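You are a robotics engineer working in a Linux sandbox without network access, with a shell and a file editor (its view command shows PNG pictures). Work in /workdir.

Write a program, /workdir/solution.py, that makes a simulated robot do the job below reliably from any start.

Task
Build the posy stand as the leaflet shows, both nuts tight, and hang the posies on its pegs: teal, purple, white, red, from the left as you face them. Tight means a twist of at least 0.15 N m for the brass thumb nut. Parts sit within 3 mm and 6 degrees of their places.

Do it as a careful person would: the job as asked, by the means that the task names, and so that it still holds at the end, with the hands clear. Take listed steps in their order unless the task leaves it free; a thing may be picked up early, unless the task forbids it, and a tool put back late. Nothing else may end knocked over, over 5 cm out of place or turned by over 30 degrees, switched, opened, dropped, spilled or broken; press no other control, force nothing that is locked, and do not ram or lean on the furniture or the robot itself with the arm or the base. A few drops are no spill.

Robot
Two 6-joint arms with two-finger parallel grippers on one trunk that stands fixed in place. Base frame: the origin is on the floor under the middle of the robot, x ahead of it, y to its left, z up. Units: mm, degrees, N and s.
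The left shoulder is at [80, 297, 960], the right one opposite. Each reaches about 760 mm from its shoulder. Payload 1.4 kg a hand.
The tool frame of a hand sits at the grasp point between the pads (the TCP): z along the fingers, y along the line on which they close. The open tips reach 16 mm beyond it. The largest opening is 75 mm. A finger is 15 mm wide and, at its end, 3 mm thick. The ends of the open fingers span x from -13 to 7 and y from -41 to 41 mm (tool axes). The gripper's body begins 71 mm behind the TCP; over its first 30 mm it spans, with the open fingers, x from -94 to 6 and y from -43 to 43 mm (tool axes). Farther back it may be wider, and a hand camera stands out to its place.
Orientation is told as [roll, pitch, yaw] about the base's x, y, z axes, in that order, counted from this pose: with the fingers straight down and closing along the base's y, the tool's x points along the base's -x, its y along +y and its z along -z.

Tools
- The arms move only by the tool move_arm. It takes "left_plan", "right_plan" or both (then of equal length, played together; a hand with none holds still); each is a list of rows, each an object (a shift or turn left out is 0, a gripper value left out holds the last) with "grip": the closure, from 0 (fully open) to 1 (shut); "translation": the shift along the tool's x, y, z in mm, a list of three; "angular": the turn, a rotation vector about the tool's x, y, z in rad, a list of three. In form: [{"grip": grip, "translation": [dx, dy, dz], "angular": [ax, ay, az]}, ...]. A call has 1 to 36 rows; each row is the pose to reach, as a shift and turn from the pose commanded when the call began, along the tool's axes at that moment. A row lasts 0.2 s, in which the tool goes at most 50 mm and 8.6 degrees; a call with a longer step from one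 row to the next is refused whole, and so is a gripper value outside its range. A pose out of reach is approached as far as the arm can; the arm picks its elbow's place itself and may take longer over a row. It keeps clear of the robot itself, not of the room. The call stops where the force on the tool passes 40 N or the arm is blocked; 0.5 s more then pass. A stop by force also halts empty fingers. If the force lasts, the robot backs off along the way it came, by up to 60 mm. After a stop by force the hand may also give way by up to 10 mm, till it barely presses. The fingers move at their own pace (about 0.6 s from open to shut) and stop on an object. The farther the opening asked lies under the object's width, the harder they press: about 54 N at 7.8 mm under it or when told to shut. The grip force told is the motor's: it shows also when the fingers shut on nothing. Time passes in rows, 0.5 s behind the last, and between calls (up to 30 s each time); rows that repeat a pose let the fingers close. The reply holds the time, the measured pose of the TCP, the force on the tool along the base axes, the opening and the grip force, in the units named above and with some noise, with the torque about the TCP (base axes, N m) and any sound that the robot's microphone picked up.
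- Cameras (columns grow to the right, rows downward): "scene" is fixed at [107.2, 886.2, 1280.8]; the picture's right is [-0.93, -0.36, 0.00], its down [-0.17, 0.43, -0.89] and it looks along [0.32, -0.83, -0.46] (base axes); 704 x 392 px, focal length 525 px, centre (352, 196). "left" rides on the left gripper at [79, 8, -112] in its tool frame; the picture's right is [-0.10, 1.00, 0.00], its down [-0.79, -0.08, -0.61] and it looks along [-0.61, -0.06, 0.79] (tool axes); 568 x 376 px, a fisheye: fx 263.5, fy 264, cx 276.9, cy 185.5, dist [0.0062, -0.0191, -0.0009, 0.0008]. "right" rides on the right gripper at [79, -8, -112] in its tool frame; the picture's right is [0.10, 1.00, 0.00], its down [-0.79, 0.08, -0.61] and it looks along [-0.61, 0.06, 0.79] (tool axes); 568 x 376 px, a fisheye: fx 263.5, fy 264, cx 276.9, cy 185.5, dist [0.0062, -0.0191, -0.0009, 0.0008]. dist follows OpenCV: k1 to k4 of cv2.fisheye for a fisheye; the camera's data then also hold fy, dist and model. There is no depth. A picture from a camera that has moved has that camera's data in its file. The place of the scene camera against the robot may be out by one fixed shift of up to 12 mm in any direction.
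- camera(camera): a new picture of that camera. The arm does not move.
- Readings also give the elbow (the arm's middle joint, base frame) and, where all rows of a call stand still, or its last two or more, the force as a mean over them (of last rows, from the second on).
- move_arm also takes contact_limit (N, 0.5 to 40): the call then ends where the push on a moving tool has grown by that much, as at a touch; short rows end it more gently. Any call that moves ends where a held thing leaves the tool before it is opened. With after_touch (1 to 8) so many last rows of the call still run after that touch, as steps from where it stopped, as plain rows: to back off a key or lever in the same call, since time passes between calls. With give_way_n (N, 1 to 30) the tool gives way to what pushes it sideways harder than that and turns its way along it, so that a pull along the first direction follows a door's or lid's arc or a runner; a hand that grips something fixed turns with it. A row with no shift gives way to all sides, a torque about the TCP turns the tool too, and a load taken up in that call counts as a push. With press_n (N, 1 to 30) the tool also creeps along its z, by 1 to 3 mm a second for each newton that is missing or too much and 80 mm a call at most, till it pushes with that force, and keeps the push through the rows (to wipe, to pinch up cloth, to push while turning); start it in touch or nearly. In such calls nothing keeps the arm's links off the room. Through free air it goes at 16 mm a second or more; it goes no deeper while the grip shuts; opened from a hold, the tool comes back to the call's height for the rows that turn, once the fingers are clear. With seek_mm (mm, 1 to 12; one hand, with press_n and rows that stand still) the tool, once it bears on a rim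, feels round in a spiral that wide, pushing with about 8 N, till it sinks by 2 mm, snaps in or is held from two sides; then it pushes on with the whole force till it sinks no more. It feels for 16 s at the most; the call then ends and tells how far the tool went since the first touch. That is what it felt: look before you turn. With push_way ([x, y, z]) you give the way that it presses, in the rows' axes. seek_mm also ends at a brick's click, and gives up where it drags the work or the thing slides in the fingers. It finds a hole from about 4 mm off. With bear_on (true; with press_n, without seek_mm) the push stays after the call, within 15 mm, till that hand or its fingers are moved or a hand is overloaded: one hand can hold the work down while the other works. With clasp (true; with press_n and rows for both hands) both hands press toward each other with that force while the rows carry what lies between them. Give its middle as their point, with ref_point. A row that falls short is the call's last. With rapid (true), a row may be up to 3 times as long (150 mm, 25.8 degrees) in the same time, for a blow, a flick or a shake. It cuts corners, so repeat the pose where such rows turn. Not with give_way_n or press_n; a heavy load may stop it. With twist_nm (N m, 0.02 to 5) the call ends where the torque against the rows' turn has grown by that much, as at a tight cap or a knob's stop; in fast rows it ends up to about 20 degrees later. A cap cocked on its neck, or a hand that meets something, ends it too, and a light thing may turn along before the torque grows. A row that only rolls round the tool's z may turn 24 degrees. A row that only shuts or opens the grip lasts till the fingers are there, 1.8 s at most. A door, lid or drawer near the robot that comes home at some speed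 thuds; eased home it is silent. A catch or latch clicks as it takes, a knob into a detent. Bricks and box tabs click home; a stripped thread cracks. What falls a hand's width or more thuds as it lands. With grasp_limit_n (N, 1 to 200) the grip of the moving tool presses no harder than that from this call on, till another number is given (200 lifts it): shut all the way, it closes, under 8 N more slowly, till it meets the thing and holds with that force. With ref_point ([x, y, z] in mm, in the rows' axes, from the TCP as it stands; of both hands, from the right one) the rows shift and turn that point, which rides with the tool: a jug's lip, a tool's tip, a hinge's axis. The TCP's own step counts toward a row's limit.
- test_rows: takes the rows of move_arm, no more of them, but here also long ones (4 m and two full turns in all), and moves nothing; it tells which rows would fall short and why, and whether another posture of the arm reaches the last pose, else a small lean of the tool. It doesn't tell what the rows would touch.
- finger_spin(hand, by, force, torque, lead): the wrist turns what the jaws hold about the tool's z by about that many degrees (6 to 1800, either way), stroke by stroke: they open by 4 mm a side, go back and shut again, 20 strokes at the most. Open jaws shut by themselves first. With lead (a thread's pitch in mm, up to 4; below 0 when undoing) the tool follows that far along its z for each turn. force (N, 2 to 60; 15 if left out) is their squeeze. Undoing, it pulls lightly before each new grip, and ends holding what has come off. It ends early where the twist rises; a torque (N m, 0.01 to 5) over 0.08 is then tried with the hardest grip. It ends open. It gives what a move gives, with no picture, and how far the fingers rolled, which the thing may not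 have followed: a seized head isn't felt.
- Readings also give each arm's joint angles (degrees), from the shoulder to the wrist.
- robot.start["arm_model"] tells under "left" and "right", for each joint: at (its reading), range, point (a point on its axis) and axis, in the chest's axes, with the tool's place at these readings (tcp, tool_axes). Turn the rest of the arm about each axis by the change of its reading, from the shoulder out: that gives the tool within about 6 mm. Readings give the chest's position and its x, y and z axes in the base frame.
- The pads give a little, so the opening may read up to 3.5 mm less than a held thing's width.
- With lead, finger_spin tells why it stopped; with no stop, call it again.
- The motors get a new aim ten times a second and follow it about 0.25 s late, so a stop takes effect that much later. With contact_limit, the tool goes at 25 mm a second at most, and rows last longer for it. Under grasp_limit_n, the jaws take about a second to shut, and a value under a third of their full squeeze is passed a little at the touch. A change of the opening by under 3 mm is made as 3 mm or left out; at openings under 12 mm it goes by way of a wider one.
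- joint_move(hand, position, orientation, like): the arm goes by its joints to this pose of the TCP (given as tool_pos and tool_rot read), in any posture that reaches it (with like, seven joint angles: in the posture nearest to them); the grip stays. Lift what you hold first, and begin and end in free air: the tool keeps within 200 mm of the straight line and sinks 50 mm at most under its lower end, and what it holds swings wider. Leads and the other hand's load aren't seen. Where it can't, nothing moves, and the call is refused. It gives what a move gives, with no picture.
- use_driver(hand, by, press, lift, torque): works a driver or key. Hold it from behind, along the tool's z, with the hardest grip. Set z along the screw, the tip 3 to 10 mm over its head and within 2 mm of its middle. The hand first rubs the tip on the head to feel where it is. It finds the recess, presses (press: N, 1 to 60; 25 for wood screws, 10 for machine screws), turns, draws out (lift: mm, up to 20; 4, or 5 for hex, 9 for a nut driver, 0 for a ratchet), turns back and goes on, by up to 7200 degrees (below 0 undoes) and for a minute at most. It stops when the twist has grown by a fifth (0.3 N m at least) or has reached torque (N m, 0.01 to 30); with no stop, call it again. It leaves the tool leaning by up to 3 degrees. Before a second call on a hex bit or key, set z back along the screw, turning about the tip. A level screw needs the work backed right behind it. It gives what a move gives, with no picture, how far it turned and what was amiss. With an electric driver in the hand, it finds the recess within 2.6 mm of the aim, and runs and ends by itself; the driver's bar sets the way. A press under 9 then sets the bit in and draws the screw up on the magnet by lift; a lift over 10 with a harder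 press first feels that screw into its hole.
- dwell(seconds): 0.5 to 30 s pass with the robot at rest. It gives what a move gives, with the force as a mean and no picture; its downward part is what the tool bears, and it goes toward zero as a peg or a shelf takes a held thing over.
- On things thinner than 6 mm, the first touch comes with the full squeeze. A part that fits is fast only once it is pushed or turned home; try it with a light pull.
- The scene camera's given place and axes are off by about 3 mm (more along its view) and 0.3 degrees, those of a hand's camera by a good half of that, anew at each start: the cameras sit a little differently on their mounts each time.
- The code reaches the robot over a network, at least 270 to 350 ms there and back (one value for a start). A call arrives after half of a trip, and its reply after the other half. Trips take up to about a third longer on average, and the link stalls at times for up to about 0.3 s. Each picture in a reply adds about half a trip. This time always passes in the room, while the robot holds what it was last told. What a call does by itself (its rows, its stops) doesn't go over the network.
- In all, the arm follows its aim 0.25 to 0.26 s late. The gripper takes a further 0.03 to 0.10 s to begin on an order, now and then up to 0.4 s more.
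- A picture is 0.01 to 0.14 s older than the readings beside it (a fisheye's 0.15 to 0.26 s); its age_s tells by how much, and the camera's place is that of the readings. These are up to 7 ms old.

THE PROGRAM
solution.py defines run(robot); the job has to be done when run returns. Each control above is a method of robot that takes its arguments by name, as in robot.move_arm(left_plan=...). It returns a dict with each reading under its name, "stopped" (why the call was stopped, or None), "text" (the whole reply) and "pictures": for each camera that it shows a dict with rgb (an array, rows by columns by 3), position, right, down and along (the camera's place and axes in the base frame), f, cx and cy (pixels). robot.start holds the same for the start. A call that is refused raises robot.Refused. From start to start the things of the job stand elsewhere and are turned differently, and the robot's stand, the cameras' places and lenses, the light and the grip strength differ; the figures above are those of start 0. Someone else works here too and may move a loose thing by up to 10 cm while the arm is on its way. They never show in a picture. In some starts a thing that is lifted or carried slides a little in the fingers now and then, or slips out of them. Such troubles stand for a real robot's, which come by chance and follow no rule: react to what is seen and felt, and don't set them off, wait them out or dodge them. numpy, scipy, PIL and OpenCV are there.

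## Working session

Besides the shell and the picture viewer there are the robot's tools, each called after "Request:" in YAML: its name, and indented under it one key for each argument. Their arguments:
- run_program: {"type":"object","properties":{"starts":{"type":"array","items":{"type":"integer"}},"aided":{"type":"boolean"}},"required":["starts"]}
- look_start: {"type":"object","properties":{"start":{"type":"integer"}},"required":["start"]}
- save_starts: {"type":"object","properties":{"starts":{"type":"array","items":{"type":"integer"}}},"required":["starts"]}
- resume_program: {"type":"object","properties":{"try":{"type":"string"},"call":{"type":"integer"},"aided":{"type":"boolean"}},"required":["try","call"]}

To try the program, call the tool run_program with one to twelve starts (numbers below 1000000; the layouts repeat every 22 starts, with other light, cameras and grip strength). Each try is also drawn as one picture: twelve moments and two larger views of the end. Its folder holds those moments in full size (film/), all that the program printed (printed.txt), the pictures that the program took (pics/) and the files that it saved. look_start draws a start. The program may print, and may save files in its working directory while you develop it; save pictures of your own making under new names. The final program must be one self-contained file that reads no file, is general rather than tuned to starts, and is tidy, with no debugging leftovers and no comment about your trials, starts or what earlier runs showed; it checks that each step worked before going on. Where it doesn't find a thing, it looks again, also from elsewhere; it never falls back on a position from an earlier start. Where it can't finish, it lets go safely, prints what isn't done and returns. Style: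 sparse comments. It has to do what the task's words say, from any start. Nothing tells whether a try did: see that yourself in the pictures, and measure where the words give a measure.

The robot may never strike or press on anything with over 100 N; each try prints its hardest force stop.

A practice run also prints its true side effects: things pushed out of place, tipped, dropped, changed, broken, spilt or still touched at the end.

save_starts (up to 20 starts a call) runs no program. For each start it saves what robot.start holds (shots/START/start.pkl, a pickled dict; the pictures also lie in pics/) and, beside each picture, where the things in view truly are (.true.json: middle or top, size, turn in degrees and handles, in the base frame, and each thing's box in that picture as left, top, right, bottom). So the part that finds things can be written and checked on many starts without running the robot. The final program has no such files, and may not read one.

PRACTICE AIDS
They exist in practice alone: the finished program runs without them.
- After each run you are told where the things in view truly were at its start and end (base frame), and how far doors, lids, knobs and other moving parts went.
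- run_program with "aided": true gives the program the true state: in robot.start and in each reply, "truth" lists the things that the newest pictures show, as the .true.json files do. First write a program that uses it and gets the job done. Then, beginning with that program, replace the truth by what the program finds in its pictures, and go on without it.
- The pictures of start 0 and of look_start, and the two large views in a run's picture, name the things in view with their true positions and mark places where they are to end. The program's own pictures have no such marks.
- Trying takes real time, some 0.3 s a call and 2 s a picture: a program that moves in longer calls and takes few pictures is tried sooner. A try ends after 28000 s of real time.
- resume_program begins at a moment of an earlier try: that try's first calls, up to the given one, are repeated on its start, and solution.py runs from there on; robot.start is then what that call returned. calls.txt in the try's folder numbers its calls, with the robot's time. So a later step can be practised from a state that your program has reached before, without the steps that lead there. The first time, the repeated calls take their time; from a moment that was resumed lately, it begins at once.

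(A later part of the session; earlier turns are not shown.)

```bash
cd /workdir/dev; cat src/c_vision.py src/d_filter.py
```

```text
# Pictures

def sample(image, uv):
    flat = uv.reshape(len(uv), -1, 2).astype(np.float32)
    values = cv2.remap(image, flat, None, cv2.INTER_LINEAR, borderMode=cv2.BORDER_REPLICATE)
    return values.reshape(uv.shape[:-1] + image.shape[2:])


def ramp(value, low, high):
    return np.clip((value - low) / (high - low), 0, 1)


def warmth(rgb):
    return (rgb[..., 0] - rgb[..., 2]) / (rgb[..., 0] + rgb[..., 2] + 20)


def balanced(rgb):
    """Makes the table grey, and gives brass that glares its yellow back."""
    tones = cv2.blur(rgb, (5, 5))[::4, ::4].reshape(-1, 3)
    tones = tones[(tones.min(1) > 70) & (tones.max(1) < 240)]
    tints, cast = np.log(tones / tones.mean(1, keepdims=True)), np.zeros(3)
    for radius in (0.2, 0.1, 0.05, 0.04):
        near = norm(tints - cast, axis=1) < radius
        if near.sum() > 50:
            cast = np.median(tints[near], 0)
    glare = ramp(rgb[..., :2].min(-1), 235, 252)
    return (rgb / np.exp(cast) * (1 - glare[..., None] * [0, 0, 0.35])).astype(np.float32)


class View:
    """One fisheye picture, with the distance at which the robot itself blocks each pixel."""

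    def __init__(self, picture):
        self.focal = np.array([picture["f"], picture["fy"]])
        self.centre, self.dist = np.array([picture["cx"], picture["cy"]]), picture["dist"]
        self.rgb = cv2.GaussianBlur(balanced(picture["rgb"].astype(np.float32)), (0, 0), 0.5)
        self.wood = ramp(warmth(self.rgb), 0.03, 0.11).astype(np.float32)
        self.size = np.array(self.wood.shape[::-1])
        rows, columns = np.indices(self.wood.shape)
        inside = np.hypot(columns - self.centre[0], rows - self.centre[1]) < 1.05 * self.focal[0]
        inside[:4] = inside[-4:] = inside[:, :4] = inside[:, -4:] = False
        self.free = np.where(inside, 1e4, 0).astype(np.float32)

    def project(self, points):
        r = np.maximum(np.hypot(points[..., 0], points[..., 1]), 1e-9)
        angle = np.arctan2(r, points[..., 2])
        bent = angle * np.polyval(np.r_[self.dist[::-1], 1], np.minimum(angle, 1.5) ** 2)
        return points[..., :2] * (bent / r)[..., None] * self.focal + self.centre

    def block(self, points, margin):
        ahead = points[points[:, 2] > 0]
        if len(ahead) > 2:
            hull, mask = cv2.convexHull(np.int32(self.project(ahead).round())), np.zeros(self.free.shape, np.uint8)
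            cv2.fillConvexPoly(mask, hull, 1)
            cv2.polylines(mask, [hull], True, 1, 2 * margin + 1)
            np.minimum(self.free, norm(ahead, axis=1).min(), out=self.free, where=mask > 0)

    def shows(self, points):
        pixel = np.clip(self.project(points).round().astype(int), 0, self.size - 1)
        return norm(points, axis=-1) < self.free[pixel[..., 1], pixel[..., 0]]

    def edges(self, uv, normal, sort, reach):
        """Offset along each inward normal to the likeliest edge of its sort, and that edge's quality."""
        t, side = np.arange(-reach - 2, reach + 2.01, 0.5), normal[:, None, ::-1] * [-1, 1]
        line = uv[:, None] + t[:, None] * normal[:, None]
        rgb = sum(sample(self.rgb, line + k * side) for k in (-1, 0, 1)) / 3
        light, t = rgb.mean(2), t[4:-4]
        level = light.mean(1, keepdims=True) + 20

        def rise(a, k):
            return a[:, 4 + k:a.shape[1] - 4 + k] - a[:, 4 - k:a.shape[1] - 4 - k]

        step = np.hypot(rise(light, 1), 1.5 * rise(rgb[..., 0] - rgb[..., 2], 1)) / level
        gate = np.choose(sort[:, None], [0.15 + ramp(rise(warmth(rgb), 3), 0, 0.08), 0.6,
                                         0.05 + ramp(-rise(light, 3) / level, 0, 0.15)])
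        peak = np.zeros(step.shape, bool)
        peak[:, 1:-1] = (step[:, 1:-1] >= step[:, :-2]) & (step[:, 1:-1] > step[:, 2:])
        quality = ramp(step, 0, 0.08) * gate * peak
        merit = quality * (0.6 + np.minimum(step, 0.3)) * np.exp(-0.5 * (t / (0.8 * reach)) ** 2)
        row, i = np.arange(len(uv)), np.clip(merit.argmax(1), 1, len(t) - 2)
        a, b, c = step[row, i - 1], step[row, i], step[row, i + 1]
        return t[i] + np.clip(0.25 * (a - c) / np.minimum(a - 2 * b + c, -1e-9), -0.5, 0.5), quality[row, i]


def trace(view, kind, T, others):
    """The visible edge points of a part at the pose T in the camera's frame."""
    outline = Outline(place(inv(T)))
    kind.draw(outline)
    local, steps, inward, sort = outline.result()
    points = carry(T, local)
    seen = view.shows(points)
    for other, U in others:
        back = inv(U)
        start, eye = carry(back, points), place(back)
        for bounds in other.solids:
            seen &= ~crosses(start, eye, bounds, 0.7)
            sort[(sort == RIM) & crosses(start, 5 * start - 4 * eye, bounds, 1.5)] = CREASE
    if seen.sum() < 8:
        return None
    local, points, uv = local[seen], points[seen], view.project(points[seen])
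    slope = np.stack([view.project(points + 0.01 * axis) - uv for axis in T[:3, :3].T], 2) / 0.01
    tangent = np.einsum("nij,nj->ni", slope, steps[seen])
    normal = unit(tangent[:, ::-1] * [1, -1])
    normal *= np.where(np.einsum("ni,nij,nj->n", normal, slope, inward[seen]) < 0, -1, 1)[:, None]
    motion = np.concatenate([slope, np.cross(local[:, None], slope)], 2)
    return SimpleNamespace(pose=T, uv=uv, normal=normal, sort=sort[seen], motion=motion, share=seen.mean(),
                           across=np.einsum("ni,nij->nj", normal, motion),
                           weight=np.minimum(norm(tangent, axis=1) / 2.5, 1))


def rough_fit(view, edges, roots, rng, count=900):
    """Anneals a swarm drawn from the prior toward the rims of wood and brass. Gives its best member."""
    uv, normal, weight, sort = (np.concatenate([getattr(e, n) for e in edges]) for n in ("uv", "normal", "weight", "sort"))
    motion = np.concatenate([e.motion @ root for e, root in zip(edges, roots)])
    doubt = norm(np.einsum("ni,nij->nj", normal, motion), axis=1)
    chosen = rng.permutation(np.flatnonzero((sort == RIM) & (norm(motion, axis=(1, 2)) > 1.5)))[:260]
    if len(chosen) < 8:
        return np.zeros(motion.shape[2])
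    uv, normal, weight = uv[chosen], normal[chosen], weight[chosen] / weight[chosen].sum()
    modes = np.linalg.svd(motion[chosen].reshape(2 * len(uv), -1), full_matrices=False)[2][:8].T
    motion, size = (motion[chosen] @ modes).reshape(2 * len(uv), -1), modes.shape[1]
    best, spread = np.zeros((1, size)), 1.2 * np.eye(size)
    for width in (10, 7, 5, 3.5, 2.5, 1.7, 1.2, 1):
        if width > 1.2 * np.percentile(doubt[chosen], 90):
            continue
        wood = cv2.GaussianBlur(view.wood, (0, 0), 0.7 * width)
        swarm = best[rng.integers(len(best), size=count)] + rng.standard_normal((count, size)) @ spread.T
        swarm[:len(best)] = best
        at = uv + (swarm @ motion.T).reshape(count, -1, 2)
        merit = (sample(wood, at + width * normal) - sample(wood, at - width * normal)) @ weight
        best = swarm[np.argsort(0.003 * (swarm ** 2).sum(1) - merit)[:25]]
        spread = np.linalg.cholesky(inv(motion.T @ motion / len(uv) / (0.7 * width) ** 2 + 4 * np.eye(size)))
    return modes @ best[0]


def weigh(edge, error, scale):
    """What the edge points tell of a pose, allowing for a common swelling of the rim by blur."""
    A = np.c_[edge.across, edge.sort == RIM]
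    w = edge.weight * edge.quality / (1 + (error / scale) ** 2) ** 2 / 0.5 ** 2
    info, pull = (A.T * w) @ A, (A.T * w) @ edge.offset
    swell = info[:6, 6] / (info[6, 6] + 1 / 0.25 ** 2)
    return info[:6, :6] - np.outer(swell, info[6, :6]), pull[:6] - swell * pull[6]


def judge(edge, error):
    """The share of the edges that match: in all, and along the least confirmed motion."""
    hit = (np.abs(error) < 1.2) * ramp(edge.quality, 0.2, 0.5)
    w = edge.weight * np.where(edge.sort == CREASE, 0.3, 1)
    A = edge.across * scatter(1.5, 1.5)
    every, matched = (A.T * w) @ A + 3 * np.eye(6), (A.T * w * hit) @ A + 3 * np.eye(6)
    return hit @ w / w.sum(), np.linalg.eigvals(inv(every) @ matched).real.min()


def fit(view, items, prior, others, rng):
    """Fits the edges of several parts together, each a kind and a pose, under their joint prior."""
    def traces(d):
        posed = [(kind, T @ nudge(step)) for (kind, T), step in zip(items, d)]
        return [trace(view, *item, others + posed[:i] + posed[i + 1:]) for i, item in enumerate(posed)]

    count, root, firmness = len(items), np.linalg.cholesky(prior), inv(prior)
    d, reaches = np.zeros((count, 6)), (3, 2.5, 2, 2)
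    edges, roots = traces(d), root.reshape(count, 6, -1)
    doubt = max([np.percentile(norm(e.across @ r, axis=1), 90) for e, r in zip(edges, roots) if e], default=0)
    if doubt > 1.5:
        d = roots @ rough_fit(view, [e for e in edges if e], [r for e, r in zip(edges, roots) if e], rng)
    for reach in (6, 4) * int(doubt > 3) + reaches:
        edges, step = traces(d), np.zeros((count, 6))
        for e in filter(None, edges):
            e.offset, e.quality = view.edges(e.uv, e.normal, e.sort, reach)
        for scale in (0.6 * reach, 0.45 * reach, 0.35 * reach):
            info, pull = firmness.copy(), -firmness @ d.ravel()
            for i, e in enumerate(edges):
                if e:
                    e.info, e.pull = weigh(e, e.offset - e.across @ step[i], scale)
                    info[6 * i:6 * i + 6, 6 * i:6 * i + 6] += e.info
                    pull[6 * i:6 * i + 6] += e.pull
            step = np.linalg.solve(info, pull).reshape(count, 6)
        d = d + step
    for e, last in zip(edges, step):
        if e:
            e.match, e.firm = judge(e, e.offset - e.across @ last)
            e.good = e.match > (0.6 if e.firm > 0.3 else 0.72)
    return edges


# Estimation

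class Filter:
    def __init__(self):
        self.x, self.P = np.zeros(0), np.zeros((0, 0))

    def add(self, deviation, mean=0.0):
        block = slice(len(self.x), len(self.x) + len(deviation))
        self.x, self.P = np.pad(self.x, (0, len(deviation))), np.pad(self.P, (0, len(deviation)))
        self.x[block], self.P[block, block] = mean, np.diag(np.square(deviation))
        return block

    def loosen(self, block, deviation, keep=1.0):
        self.x[block] *= keep
        self.P[block] *= keep
        self.P[:, block] *= keep
        root = np.diag(deviation) if np.ndim(deviation) == 1 else deviation
        self.P[block, block] += root @ root.T

    def between(self, a, b):
        """b's pose in the frame of a (None: the world), and its slope in b's frame."""
        A, slope_a = a.locate() if a else (np.eye(4), 0)
        B, slope_b = b.locate()
        return inv(A) @ B, twists(inv(B)) @ (slope_b - slope_a)

    def doubt(self, a, bodies):
        """The bodies' poses in the frame of a, and their joint covariance."""
        poses, slopes = zip(*(self.between(a, b) for b in bodies))
        H = np.vstack(slopes)
        return poses, H @ self.P @ H.T + np.diag(np.tile(scatter(0.15, 0.05) ** 2, len(bodies)))

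    def learn(self, a, b, T, info, pull):
        start = self.x.copy()
        for _ in range(2):
            now, H = self.between(a, b)
            gain = self.P @ H.T @ inv(np.eye(6) + info @ H @ self.P @ H.T)
            self.x = start + gain @ (pull + info @ (H @ (self.x - start) - nudge_of(inv(T) @ now)))
        self.P -= gain @ info @ H @ self.P
        self.P = (self.P + self.P.T) / 2


class Body:
    """A pose in the filter, riding on a parent (None: the world)."""

    def __init__(self, state, parent, local, deviation):
        self.state, self.parent, self.local = state, parent, local
        self.block = state.add(deviation)

    def locate(self):
        T, H = self.parent.locate() if self.parent else (np.eye(4), np.zeros((6, len(self.state.x))))
        T = T @ self.offset
        H[:, self.block] += twists(T)
        return T, H

    @property
    def pose(self):
        return (self.parent.pose if self.parent else np.eye(4)) @ self.offset

    @property
    def offset(self):
        return self.local @ nudge(self.state.x[self.block])

    def reset(self, parent, local, deviation):
        self.parent, self.local = parent, local
        self.state.loosen(self.block, deviation, keep=0.0)

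    def loosen(self, deviation):
        self.state.loosen(self.block, deviation)

    def rides_on(self, other):
        return self.parent is other or (isinstance(self.parent, Body) and self.parent.rides_on(other))


class Part(Body):
    def __init__(self, state, kind, name):
        super().__init__(state, None, np.eye(4), np.ones(6))
        self.kind, self.name, self.known, self.fixed, self.edge = kind, name, False, False, None

    def flatness(self):
        return (0.8, 2.0) if self.kind is POSY else (0.15, 0.1)

    def lay(self, T, mm, degrees):
        """Starts afresh from a place on the table."""
        height, tilt = self.flatness()
        self.reset(None, lying(self.kind, T), scatter((mm, mm, height), (tilt, tilt, degrees)))
        self.known = True


def lying(kind, T):
    return shift(T[0, 3], T[1, 3], TABLE + kind.rest) @ spin(Z, yaw_of(T))


def camera_pose(picture):
    u, _, v = np.linalg.svd(np.array([picture["right"], picture["down"], picture["along"]]).T)
    return pose(u @ v, picture["position"])


class Arm:
    """Where an arm truly is: its readings, corrected by the calibration in the filter."""
    STRAY = scatter(0.7, 0.13)

    def __init__(self, state, name, side, start):
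        self.state, self.name, self.side, self.chain = state, name, side, Chain((60, 300 * side, 960))
        self.offsets = state.add(np.array([2, 2, 2, 2.5, 2.5, 2.5]) * DEG, np.array([0, 1.3, 0, 0, 0, 0]) * DEG)
        self.flex = state.add(np.array([1e-3, 0.03, 0.03, 0.25, 0.3, 0.4]) * DEG,
                              np.array([0, 0.035, 0.01, 0.4, 0.6, 0.3]) * DEG)
        self.stand = state.add(scatter((7, 4, 4), (0.4, 0.7, 0.1)), scatter(0, (0, -1.3, 0)))
        self.stray = state.add(self.STRAY)
        self.aim = self.reading(start)
        self.q, self.opening, self.held = self.chain.solve(self.aim)[0], start[name + "_gripper_width"], None
        self.bias, self.force = np.zeros(6), np.zeros(3)
        self.camera = Body(state, self, inv(self.aim) @ camera_pose(start["pictures"][name]), scatter(1.5, 0.2))

    def reading(self, reply):
        return hand_pose(reply[self.name + "_tool_pos"], *reply[self.name + "_tool_rot"][::-1])

    def follow(self, T):
        q = self.chain.solve(T)[0]
        travel = norm(q - self.q)
        keep = np.exp(-travel / 0.6 - 0.015 * (travel > 0.004))
        self.state.loosen(self.stray, self.STRAY * np.sqrt(1 - keep ** 2), keep)
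        self.q = q

    def frames(self, q, load=None):
        x, root = self.state.x, pose(p=self.chain.root)
        load = self.chain.weights(q.reshape(-1, 6)[-1]) if load is None else load
        frames = root @ nudge(x[self.stand]) @ inv(root) @ self.chain.frames(q + x[self.offsets] + x[self.flex] * load)
        frames[6] = frames[6] @ nudge(x[self.stray])
        return frames

    def locate(self):
        load = self.chain.weights(self.q)
        frames, H = self.frames(self.q, load), np.zeros((6, len(self.state.x)))
        H[:, self.offsets] = self.chain.screws(frames)
        H[:, self.flex] = H[:, self.offsets] * load
        H[:, self.stand], H[:, self.stray] = twists(pose(p=self.chain.root)), twists(frames[6])
        return frames[6], H

    @property
    def pose(self):
        return self.frames(self.q)[6]

    def joints(self, T):
        """The joint readings at which the tool truly is at T, and the room to the limits."""
        guess = T
        for _ in range(3):
            q = self.chain.solve(guess)[0]
            guess = self.chain.tool(q) @ inv(self.frames(q)[6]) @ T
        q, room = self.chain.solve(guess)
        return q, np.where(norm(place(self.frames(q)[6] - T), axis=-1) < 3, room, -9)

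    def room(self, T):
        """A quick guess of that room."""
        x, root = self.state.x, pose(p=self.chain.root)
        return self.chain.solve(root @ inv(root @ nudge(x[self.stand])) @ T, x[self.offsets])[1]

    def pieces(self):
        """Convex clouds of points that cover the arm."""
        frames = self.frames(self.q)
        hand = [finger(s, self.opening, part) for s in (-1, 1) for part in (FINGER[:4], FINGER[3:])] + [PALM]
        ball = unit(grid(*[(-1, 0, 1)] * 3))
        return ([carry(frames[6], cloud) for cloud in hand],
                [carry(frames[int(b[0])], b[1:4] + b[4] * ball) for b in BALLS])
```

```bash
cd /workdir/dev; cat src/e_search.py src/f_motion.py
```

```text
# Finding things afresh

CELL = 3.0


@lru_cache(None)
def template(kind, yaw):
    """Weights on the table's grid: positive on the part's wood or brass, negative around it."""
    reach = int(np.abs(kind.boxes).max() / CELL) + 9
    ticks = np.arange(-reach, reach + 1) * CELL
    p = carry(spin(Z, -yaw), grid(ticks, ticks, [0]))[:, :2]
    away = np.min([box_distance(p, b[:, :2]) for b in kind.boxes], 0)
    core, band = np.min([box_distance(p, b[:, :2]) for b in kind.solids], 0) < -2, (away > 7) & (away < 19)
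    if kind is POSY:
        ring = np.hypot(p[:, 0] - RING, p[:, 1])
        core = (box_distance(p, box((12, -4), (40, 4))) < 0) | (np.abs(ring - RING_RADIUS) < 2)
        band = (band & (p[:, 0] > 10)) | (ring < 6)
    return (core / core.sum() - band / band.sum()).reshape(len(ticks), -1).astype(np.float32)


def candidates(view, camera, kind, area, count):
    """Poses on the table within the area where the picture, seen from above, looks like the part."""
    margin = np.abs(kind.boxes).max() + 25
    xs, ys = (np.arange(lo - margin, hi + margin, CELL) for lo, hi in area.T)
    cells = grid(xs, ys, [TABLE + 13]).reshape(len(xs), len(ys), 3)
    points = carry(inv(camera), cells)
    rgb = sample(view.rgb, view.project(points))
    seen = view.shows(points) & (camera[2, 3] - TABLE > 0.35 * norm(points, axis=-1))
    wood = ramp(warmth(rgb), 0.03, 0.11)
    if kind in (POST, RAIL) and (seen & (wood < 0.5)).any():
        pale = ramp(rgb[..., 0] / np.median(rgb[seen & (wood < 0.5), 0]), 0.9, 1.4)
        wood = wood * (0.5 + 0.5 * (pale if kind is POST else 1 - pale))
    wood = np.where(seen, wood, 0.3).astype(np.float32)
    yaws = {"nut": [0], "base": range(0, 180, 4), "rail": range(0, 180, 3),
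            "post": range(0, 360, 4), "posy": range(0, 360, 8)}[kind.name]
    merits = np.array([cv2.filter2D(wood, -1, template(kind, yaw)) for yaw in yaws])
    best = np.where(box_distance(cells[..., :2], area) < 0, merits.max(0), 0)
    for _ in range(count):
        i, j = np.unravel_index(best.argmax(), best.shape)
        if best[i, j] < 0.3:
            return
        T = shift(xs[i], ys[j], TABLE + kind.rest) @ spin(Z, yaws[merits[:, i, j].argmax()])
        middle = np.mean(kind.solids[0], 0)
        yield [T, T @ about(middle, Z, 180)] if kind in (POST, RAIL) else [T]
        best[box_distance(carry(inv(T), cells)[..., :2], 0.6 * np.abs(kind.boxes).max((0, 1))[:2] * [[-1], [1]]) < 14] = 0


def tones(view, T, points, others=()):
    points = carry(T, points)
    seen = view.shows(points)
    for other, U in others:
        seen &= ~crosses(carry(inv(U), points), place(inv(U)), other.solids[0], 1)
    return sample(view.rgb, view.project(points[None]))[0][seen] if seen.mean() > 0.6 else None


def label_side(view, T, others):
    """+1 where the base's -y face bears the label, -1 where the other does, 0 where it can't be told."""
    eye = place(inv(T))
    side = -np.sign(eye[1])
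    middle, ends = (tones(view, T, grid(xs, [-45 * side], (12, 15, 18)), others)
                    for xs in (np.arange(-36, 37, 4), (-110, -100, -90, -80, 80, 90, 100, 110)))
    if middle is None or ends is None or abs(eye[1]) - 45 < 0.3 * norm(eye):
        return 0
    contrast = np.percentile(middle[:, 2], 70) / np.percentile(ends[:, 2], 70)
    return side if contrast > 1.8 else -side if contrast < 1.4 else 0


def posy_colour(view, T):
    rgb = tones(view, T, grid(np.arange(-62, -22, 2), np.arange(-12, 13, 2), [6]))
    if rgb is None:
        return None
    r, g, b = rgb.T + 8
    shares = {"red": np.mean((r > 1.7 * g) & (g < 1.25 * b)), "purple": np.mean((b > 1.25 * g) & (r > 0.98 * g)),
              "teal": np.mean((g > 1.18 * r) & (b > 1.12 * r) & (b < 1.15 * g))}
    colour = max(shares, key=shares.get)
    if shares[colour] > 0.25:
        return colour
    return "white" if shares[colour] < 0.15 and g.std() > 0.15 * g.mean() and np.mean(r > 1.25 * b) < 0.25 else None


class World:
    """The arms and the parts, kept up to date from pictures."""
    AREA = box((150, -450), (780, 520))

    def __init__(self, start):
        self.state, self.rng = Filter(), np.random.default_rng(0)
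        self.left, self.right = self.arms = [Arm(self.state, *a, start) for a in (("left", 1), ("right", -1))]
        self.base, self.rail = Part(self.state, BASE, "base"), Part(self.state, RAIL, "rail")
        self.posts = [Part(self.state, POST, "post") for _ in range(2)]
        self.nuts = [Part(self.state, NUT, "nut") for _ in range(2)]
        self.posies = [Part(self.state, POSY, colour) for colour in COLOURS]
        self.parts = [self.base, self.rail] + self.posts + self.posies + self.nuts

    def other(self, arm):
        return self.right if arm is self.left else self.left

    def view(self, arm, picture):
        arm.follow(camera_pose(picture) @ inv(arm.camera.local))
        view, to_camera = View(picture), inv(arm.camera.pose)
        for owner in self.arms:
            hand, rest = owner.pieces()
            for cloud in hand + (rest[-6:-4] if owner is arm else rest):
                view.block(carry(to_camera, cloud), 3)
        return view

    def around(self, arm, parts):
        to_camera = inv(arm.camera.pose)
        return [(p.kind, to_camera @ p.pose) for p in self.parts if p.known and p not in parts]

    def accept(self, arm, part, edge):
        # Errors of the models and the lens limit what one picture can tell.
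        floor = np.diag(scatter(0.08 + 4e-4 * norm(place(edge.pose)), 0.06) ** 2)
        soften = inv(np.eye(6) + edge.info @ floor)
        self.state.learn(arm.camera, part, edge.pose, soften @ edge.info, soften @ edge.pull)

    def measure(self, view, arm, parts):
        """For each part: True where it is seen, False where it should show but doesn't, else None."""
        poses, prior = self.state.doubt(arm.camera, parts)
        edges = fit(view, [(p.kind, T) for p, T in zip(parts, poses)], prior, self.around(arm, parts), self.rng)
        shown = {p: e for p, e in zip(parts, edges) if e and e.weight.sum() > 8}
        agreed = sum(e.weight.sum() * (2 * e.good - 1) for e in shown.values()) > 0
        seen = dict.fromkeys(parts)
        for part, edge in shown.items():
            part.edge, seen[part] = edge, True if agreed and edge.good else False if edge.share > 0.5 else None
            if seen[part]:
                self.accept(arm, part, edge)
        return seen

    def search(self, view, arm, parts, area):
        """Looks within the area for these parts of one kind, and takes up those that it finds."""
        kind, wanted = parts[0].kind, list(parts)
        prior = np.diag(scatter((6, 6, 8), (2, 2, 4)) ** 2)
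        camera = arm.camera.pose
        for choices in candidates(view, camera, kind, area, 8):
            choices, around = inv(camera) @ choices, self.around(arm, wanted)
            middle = carry(choices[0], np.mean(kind.boxes[-1 if kind is POSY else 0], 0))
            if any(box_distance(carry(inv(U), middle), b) < 3 for k, U in around for b in k.boxes):
                continue
            fits = [fit(view, [(kind, T)], prior, around, self.rng)[0] for T in choices]
            if not all(fits):
                continue
            best, *rivals = sorted(fits, key=lambda e: -e.match)
            if (best.match < 0.72 or best.firm < 0.35 or best.share < 0.8 or best.weight.sum() < 18
                    or any(e.match > best.match - 0.04 for e in rivals)):
                continue
            part, side = wanted[0], label_side(view, best.pose, around) if kind is BASE else 1
            if kind is POSY:
                colour = posy_colour(view, best.pose)
                part = next((p for p in wanted if p.name == colour), None)
            if side < 0:
                best, = fit(view, [(kind, best.pose @ spin(Z, 180))], prior / 100, around, self.rng)
            if part and side and best:
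                part.lay(arm.camera.pose @ best.pose, 40, 15)
                self.accept(arm, part, best)
                wanted.remove(part)
            if not wanted:
                return True
        return False

    def observe(self, view, arm):
        """Updates all known parts and looks for the missing ones. Gives the outcome for each."""
        known = [p for p in self.parts if p.known]
        seen = self.measure(view, arm, known) if known else {}
        if any(seen.values()):
            for part in [p for p in known if seen[p] is False]:
                seen.update(self.measure(view, arm, [part]))
        elif False in seen.values():
            return seen
        for kind in (RAIL, BASE, POST, POSY, NUT):
            missing = [p for p in self.parts if p.kind is kind and not p.known]
            if missing:
                self.search(view, arm, missing, self.AREA)
                seen.update((p, True) for p in missing if p.known)
        return seen


# Motion

SHAKE = np.outer([1, -0.85, 0.7, -0.55, 0.4, -0.25, 0.1, 0], [0.5, 0.6, -0.8, 0.8, 0.8, 0.8]) * DEG


class Setback(Exception):
    """A step went wrong in a way that a fresh attempt may mend."""


def eased(path, tools, mm, degrees):
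    """Spreads a path of joint angles over rows, starting and ending gently."""
    distance, angle = gap(tools[:-1], tools[1:])
    cost = np.max([distance / mm, angle / degrees, np.abs(np.diff(path, axis=0)).max(1) / DEG / degrees], 0)
    length = np.r_[0, np.cumsum(cost + 1e-9)]
    t = np.linspace(0, 1, int(1.5 * length[-1]) + 3)[1:]
    return np.stack([np.interp(t * t * (3 - 2 * t) * length[-1], length, joint) for joint in path.T], 1)


def through(*points):
    legs = [np.linspace(a, b, 2 + int(np.abs(b - a).max() / (2 * DEG)))[1:] for a, b in zip(points, points[1:])]
    return np.vstack([points[0]] + legs)


class Rig:
    """Moves the arms on the estimate and keeps them off the things."""

    def __init__(self, robot):
        self.robot, self.world = robot, World(robot.start)
        self.rng = np.random.default_rng(1)
        self.walls = [box((-300, -700, 0), (160, 700, 895)), box((-300, -700, 0), (125, 700, 1300))]

    def obstacles(self, arm, skip=()):
        out = [(np.eye(4), b) for b in self.walls]
        for part in self.world.parts:
            if part.known and part not in skip and not (arm and part.rides_on(arm)):
                T = part.pose
                out += [(T, b) for b in part.kind.boxes]
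        return out

    def body(self, arm, q, opening, load=None):
        """Points with radii that cover the arm, and its load, at each of these joint angles."""
        frames = arm.frames(q)
        hand = np.vstack([PALM, finger(-1, opening), finger(1, opening)] + ([] if load is None else [load]))
        balls = np.stack([carry(frames[int(b[0])], b[1:4]) for b in BALLS[4:]], -2)
        return (np.concatenate([balls, carry(frames[6], hand)], -2),
                np.r_[BALLS[4:, 4], np.full(len(PALM), 3), np.zeros(len(hand) - len(PALM))])

    def apart(self, points, radii, arm, q):
        """Clearance of such points from an arm at the joint angles q."""
        frames = arm.frames(q)
        balls = np.array([carry(frames[int(b[0])], b[1:4]) for b in BALLS])
        hand = carry(inv(frames[6]), points)
        gaps = [norm(points - ball, axis=-1) - r for ball, r in zip(balls, BALLS[:, 4])]
        wide = arm.opening / 2 + np.array([9, 25])
        gaps += [box_distance(hand, box((-30, -wide[0], -15), (7, wide[0], 16))),
                 box_distance(hand, box((-62, -wide[1], -68), (7, wide[1], -15))),
                 box_distance(hand, box((-94, -48, -101), (7, 48, -61)))]
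        return (np.min(gaps, 0) - radii).min(-1)

    def clearance(self, arm, q, opening=None, load=None, obstacles=None, alone=False):
        points, radii = self.body(arm, q, arm.opening if opening is None else opening, load)
        other = self.world.other(arm)
        least = np.inf if alone else self.apart(points, radii, other, other.q) - 8
        # The elbow and forearm stay high above everything but the other arm.
        points, radii = points[..., 5:, :], radii[5:]
        least = np.minimum(least, (points[..., 2] - TABLE - radii).min(-1) + 2)
        low, high = points.reshape(-1, 3).min(0) - 80, points.reshape(-1, 3).max(0) + 80
        for T, bounds in self.obstacles(arm) if obstacles is None else obstacles:
            ends = carry(T, corners(bounds))
            if (ends.max(0) > low).all() and (ends.min(0) < high).all():
                least = np.minimum(least, (box_distance(carry(inv(T), points), bounds) - radii).min(-1))
        return least

    def load_of(self, arm):
        return carry(arm.held.offset, arm.held.kind.cloud) if arm.held else None

    def route(self, arm, goal):
        """A free path in joint space: straight, or by way of one or two random postures."""
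        load, obstacles = self.load_of(arm), self.obstacles(arm)
        ends = self.clearance(arm, np.array([arm.q, goal]), None, load, obstacles)
        best, most = None, -np.inf
        for attempt in range(160):
            stops = [arm.q, goal]
            for share in ((), (0.5,), (0.75, 0.25))[(attempt > 0) + (attempt > 40 and attempt % 2)]:
                T = arm.chain.tool(arm.q + share * (goal - arm.q))
                step = (0.3 + attempt / 100) * (self.rng.normal(0, 60, 3) + (-50, 25 * arm.side, 70))
                q, room = arm.chain.solve(pose(p=step) @ T @ nudge(self.rng.normal(0, 1, 6) * scatter(0, attempt / 8)))
                stops[1:1] = [q] if room > 2 else []
            if attempt and len(stops) == 2:
                continue
            path = through(*stops)
            points = place(arm.chain.tool(path))
            near = [norm(points - points[i], axis=1) + 200 * norm(path - path[i], axis=1) for i in (0, -1)]
            wanted = np.minimum(22, np.minimum(ends[0] - 1.5 + 0.1 * near[0], ends[1] - 1.5 + 0.1 * near[1]))
            spare = (self.clearance(arm, path, None, load, obstacles) - wanted).min()
            if spare > most:
                best, most = path, spare
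            if most > (0 if attempt < 60 else -8):
                return best
        raise Setback("no free way for the %s arm" % arm.name)

    def note(self, reply):
        for arm in self.world.arms:
            arm.follow(arm.reading(reply))
            arm.opening, arm.force = reply[arm.name + "_gripper_width"], np.array(reply[arm.name + "_contact_force"])

    def play(self, arm, path, grips=None, **options):
        """Commands these joint angles, one a row."""
        for first in range(0, len(path), 30):
            tools = arm.chain.tool(np.array(path[first:first + 30]))
            rows = [{"translation": d[:3].tolist(), "angular": d[3:].tolist()} for d in nudge_of(inv(arm.aim) @ tools)]
            for row, grip in zip(rows, grips[first:] if grips else ()):
                row["grip"] = grip
            reply = self.robot.move_arm(**{arm.name + "_plan": rows}, **options)
            self.note(reply)
            arm.aim = arm.reading(reply) if reply["stopped"] else tools[-1]
            for holder in self.world.arms:
                if holder.held and not grips and holder.opening < holder.held.kind.width - 6:
                    part, holder.held = holder.held, None
                    part.lay(part.pose, 40, 30)
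                    part.known = False
                    raise Setback("the %s slipped out" % part.name)
            if reply["stopped"]:
                raise Setback(reply["stopped"])

    def command(self, arm):
        return arm.chain.solve(arm.aim)[0]

    def lead(self, arm, q, push=None):
        """How far the soft joints are commanded past q to bear the load and to push (point, force)."""
        frames, part = arm.frames(q), arm.held
        loads = [push] if push else []
        if part:
            loads.append((carry(frames[6] @ part.offset, part.kind.middle), part.kind.weight * Z))
        return arm.bias + sum(arm.chain.torques(frames, *load) for load in loads) / Chain.STIFFNESS

    def follow(self, arm, path, mm, degrees, push=None, shake=0.0):
        """Runs along a path that starts where the arm is. A fading shake at its end frees the joints."""
        start, end = self.command(arm) - arm.q, self.lead(arm, path[-1], push)
        length = np.r_[0, np.cumsum(norm(np.diff(path, axis=0), axis=1) + 1e-6)]
        path = path + start + np.outer(length / length[-1], end - start)
        rows = eased(path, arm.chain.tool(path), mm, degrees)
        self.play(arm, np.vstack([rows, rows[-1] + shake * SHAKE if shake else rows[-1:]]))

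    def reach(self, arm, T):
        q, room = arm.joints(T)
        if room.min() < -1:
            raise Setback("out of the %s arm's reach" % arm.name)
        return q

    def travel(self, arm, T):
        goal = self.reach(arm, T)
        self.follow(arm, self.route(arm, goal), *((26, 4.5) if arm.held else (36, 5.5)))

    def line(self, arm, T, mm=14.0, push=None, shake=0.0):
        self.follow(arm, self.reach(arm, blend(arm.pose, T, np.linspace(0, 1, 12))), mm, 3, push, shake)

    def settle(self, arm, T, within, point=(0, 0, 0), tries=4):
        """Brings this point of the tool, in free air, to where it is at the pose T."""
        for _ in range(tries):
            self.line(arm, T, 10, shake=1.0)
            lag = np.clip(self.reach(arm, T) - arm.q, -1.5 * DEG, 1.5 * DEG)
            arm.bias += lag * (0.25 + 0.5 * ramp(np.abs(lag), 0.3 * DEG, 0.9 * DEG))
            if norm((carry(T, point) - carry(arm.pose, point)) * (1, 1, 0.6)) < within:
                return True
        return False

    def grip(self, arm, opening, limit=200):
        closure = float(np.clip(1 - opening / 75, 0, 1))
        self.play(arm, [self.command(arm)] * 2, [closure] * 2, grasp_limit_n=limit)

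    def look(self, arm):
        view = self.world.view(arm, self.robot.camera(camera=arm.name)["pictures"][arm.name])
        return view, self.world.observe(view, arm)

    def park(self, arm):
        T = hand_pose((270, 390 * arm.side, 1010), 20 * arm.side, -10)
        if gap(arm.pose, T)[0] > 30:
            self.travel(arm, T)

    def viewpoint(self, arm, target, prefer, distance=(150, 230), avoid=(), skip=()):
        """A tool pose from which the camera sees the target; prefer rates the directions toward the camera."""
        count, rng, other = 3000, self.rng, self.world.other(arm)
        toward = np.arctan2(*(target - arm.chain.root)[1::-1]) / DEG
        R = hand_pose((0, 0, 0), toward + rng.uniform(-70, 70, count), rng.uniform(-80, 10, count),
                      rng.uniform(-35, 35, count))
        side, up = rng.uniform(-0.65, 0.65, count), rng.uniform(0.1, 0.5, count)
        ray = unit(np.c_[np.tan(side), -np.tan(up), np.ones(count)])
        far = rng.uniform(*distance, count)
        seen_at = carry(arm.camera.offset, ray * far[:, None])
        tools = pose(p=target - np.einsum("nij,nj->ni", R[:, :3, :3], seen_at)) @ R
        q, room = arm.joints(tools)
        eyes = carry(tools, place(arm.camera.offset))
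        merit = (prefer(unit(eyes - target)) - far / 400 + np.minimum(room, 12) / 30
                 - 0.5 * ramp(np.hypot(0.55 * side, up), 0.36, 0.22) - 0.08 * norm(q - arm.q, axis=1))
        order = [i for i in np.argsort(-merit) if room[i] > 3][:240]
        obstacles, hiding = self.obstacles(arm), self.obstacles(arm, skip)
        for first in range(0, len(order), 30):
            chosen = np.array(order[first:first + 30])
            free = self.clearance(arm, q[chosen], None, self.load_of(arm), obstacles) > 22
            for busy in avoid:
                free &= self.apart(*self.body(arm, q[chosen], arm.opening), other, busy) > 30
            sight = target + (eyes[chosen] - target)[:, None] * np.linspace(0.2, 1, 12)[:, None]
            free &= self.apart(sight, 0, other, avoid[-1] if len(avoid) else other.q) > 4
            for T, bounds in hiding:
                free &= ~crosses(carry(inv(T), sight[:, 0]), carry(inv(T), sight[:, -1]), bounds, 3)
            if free.any():
                return tools[chosen[free][0]]
        return None
```

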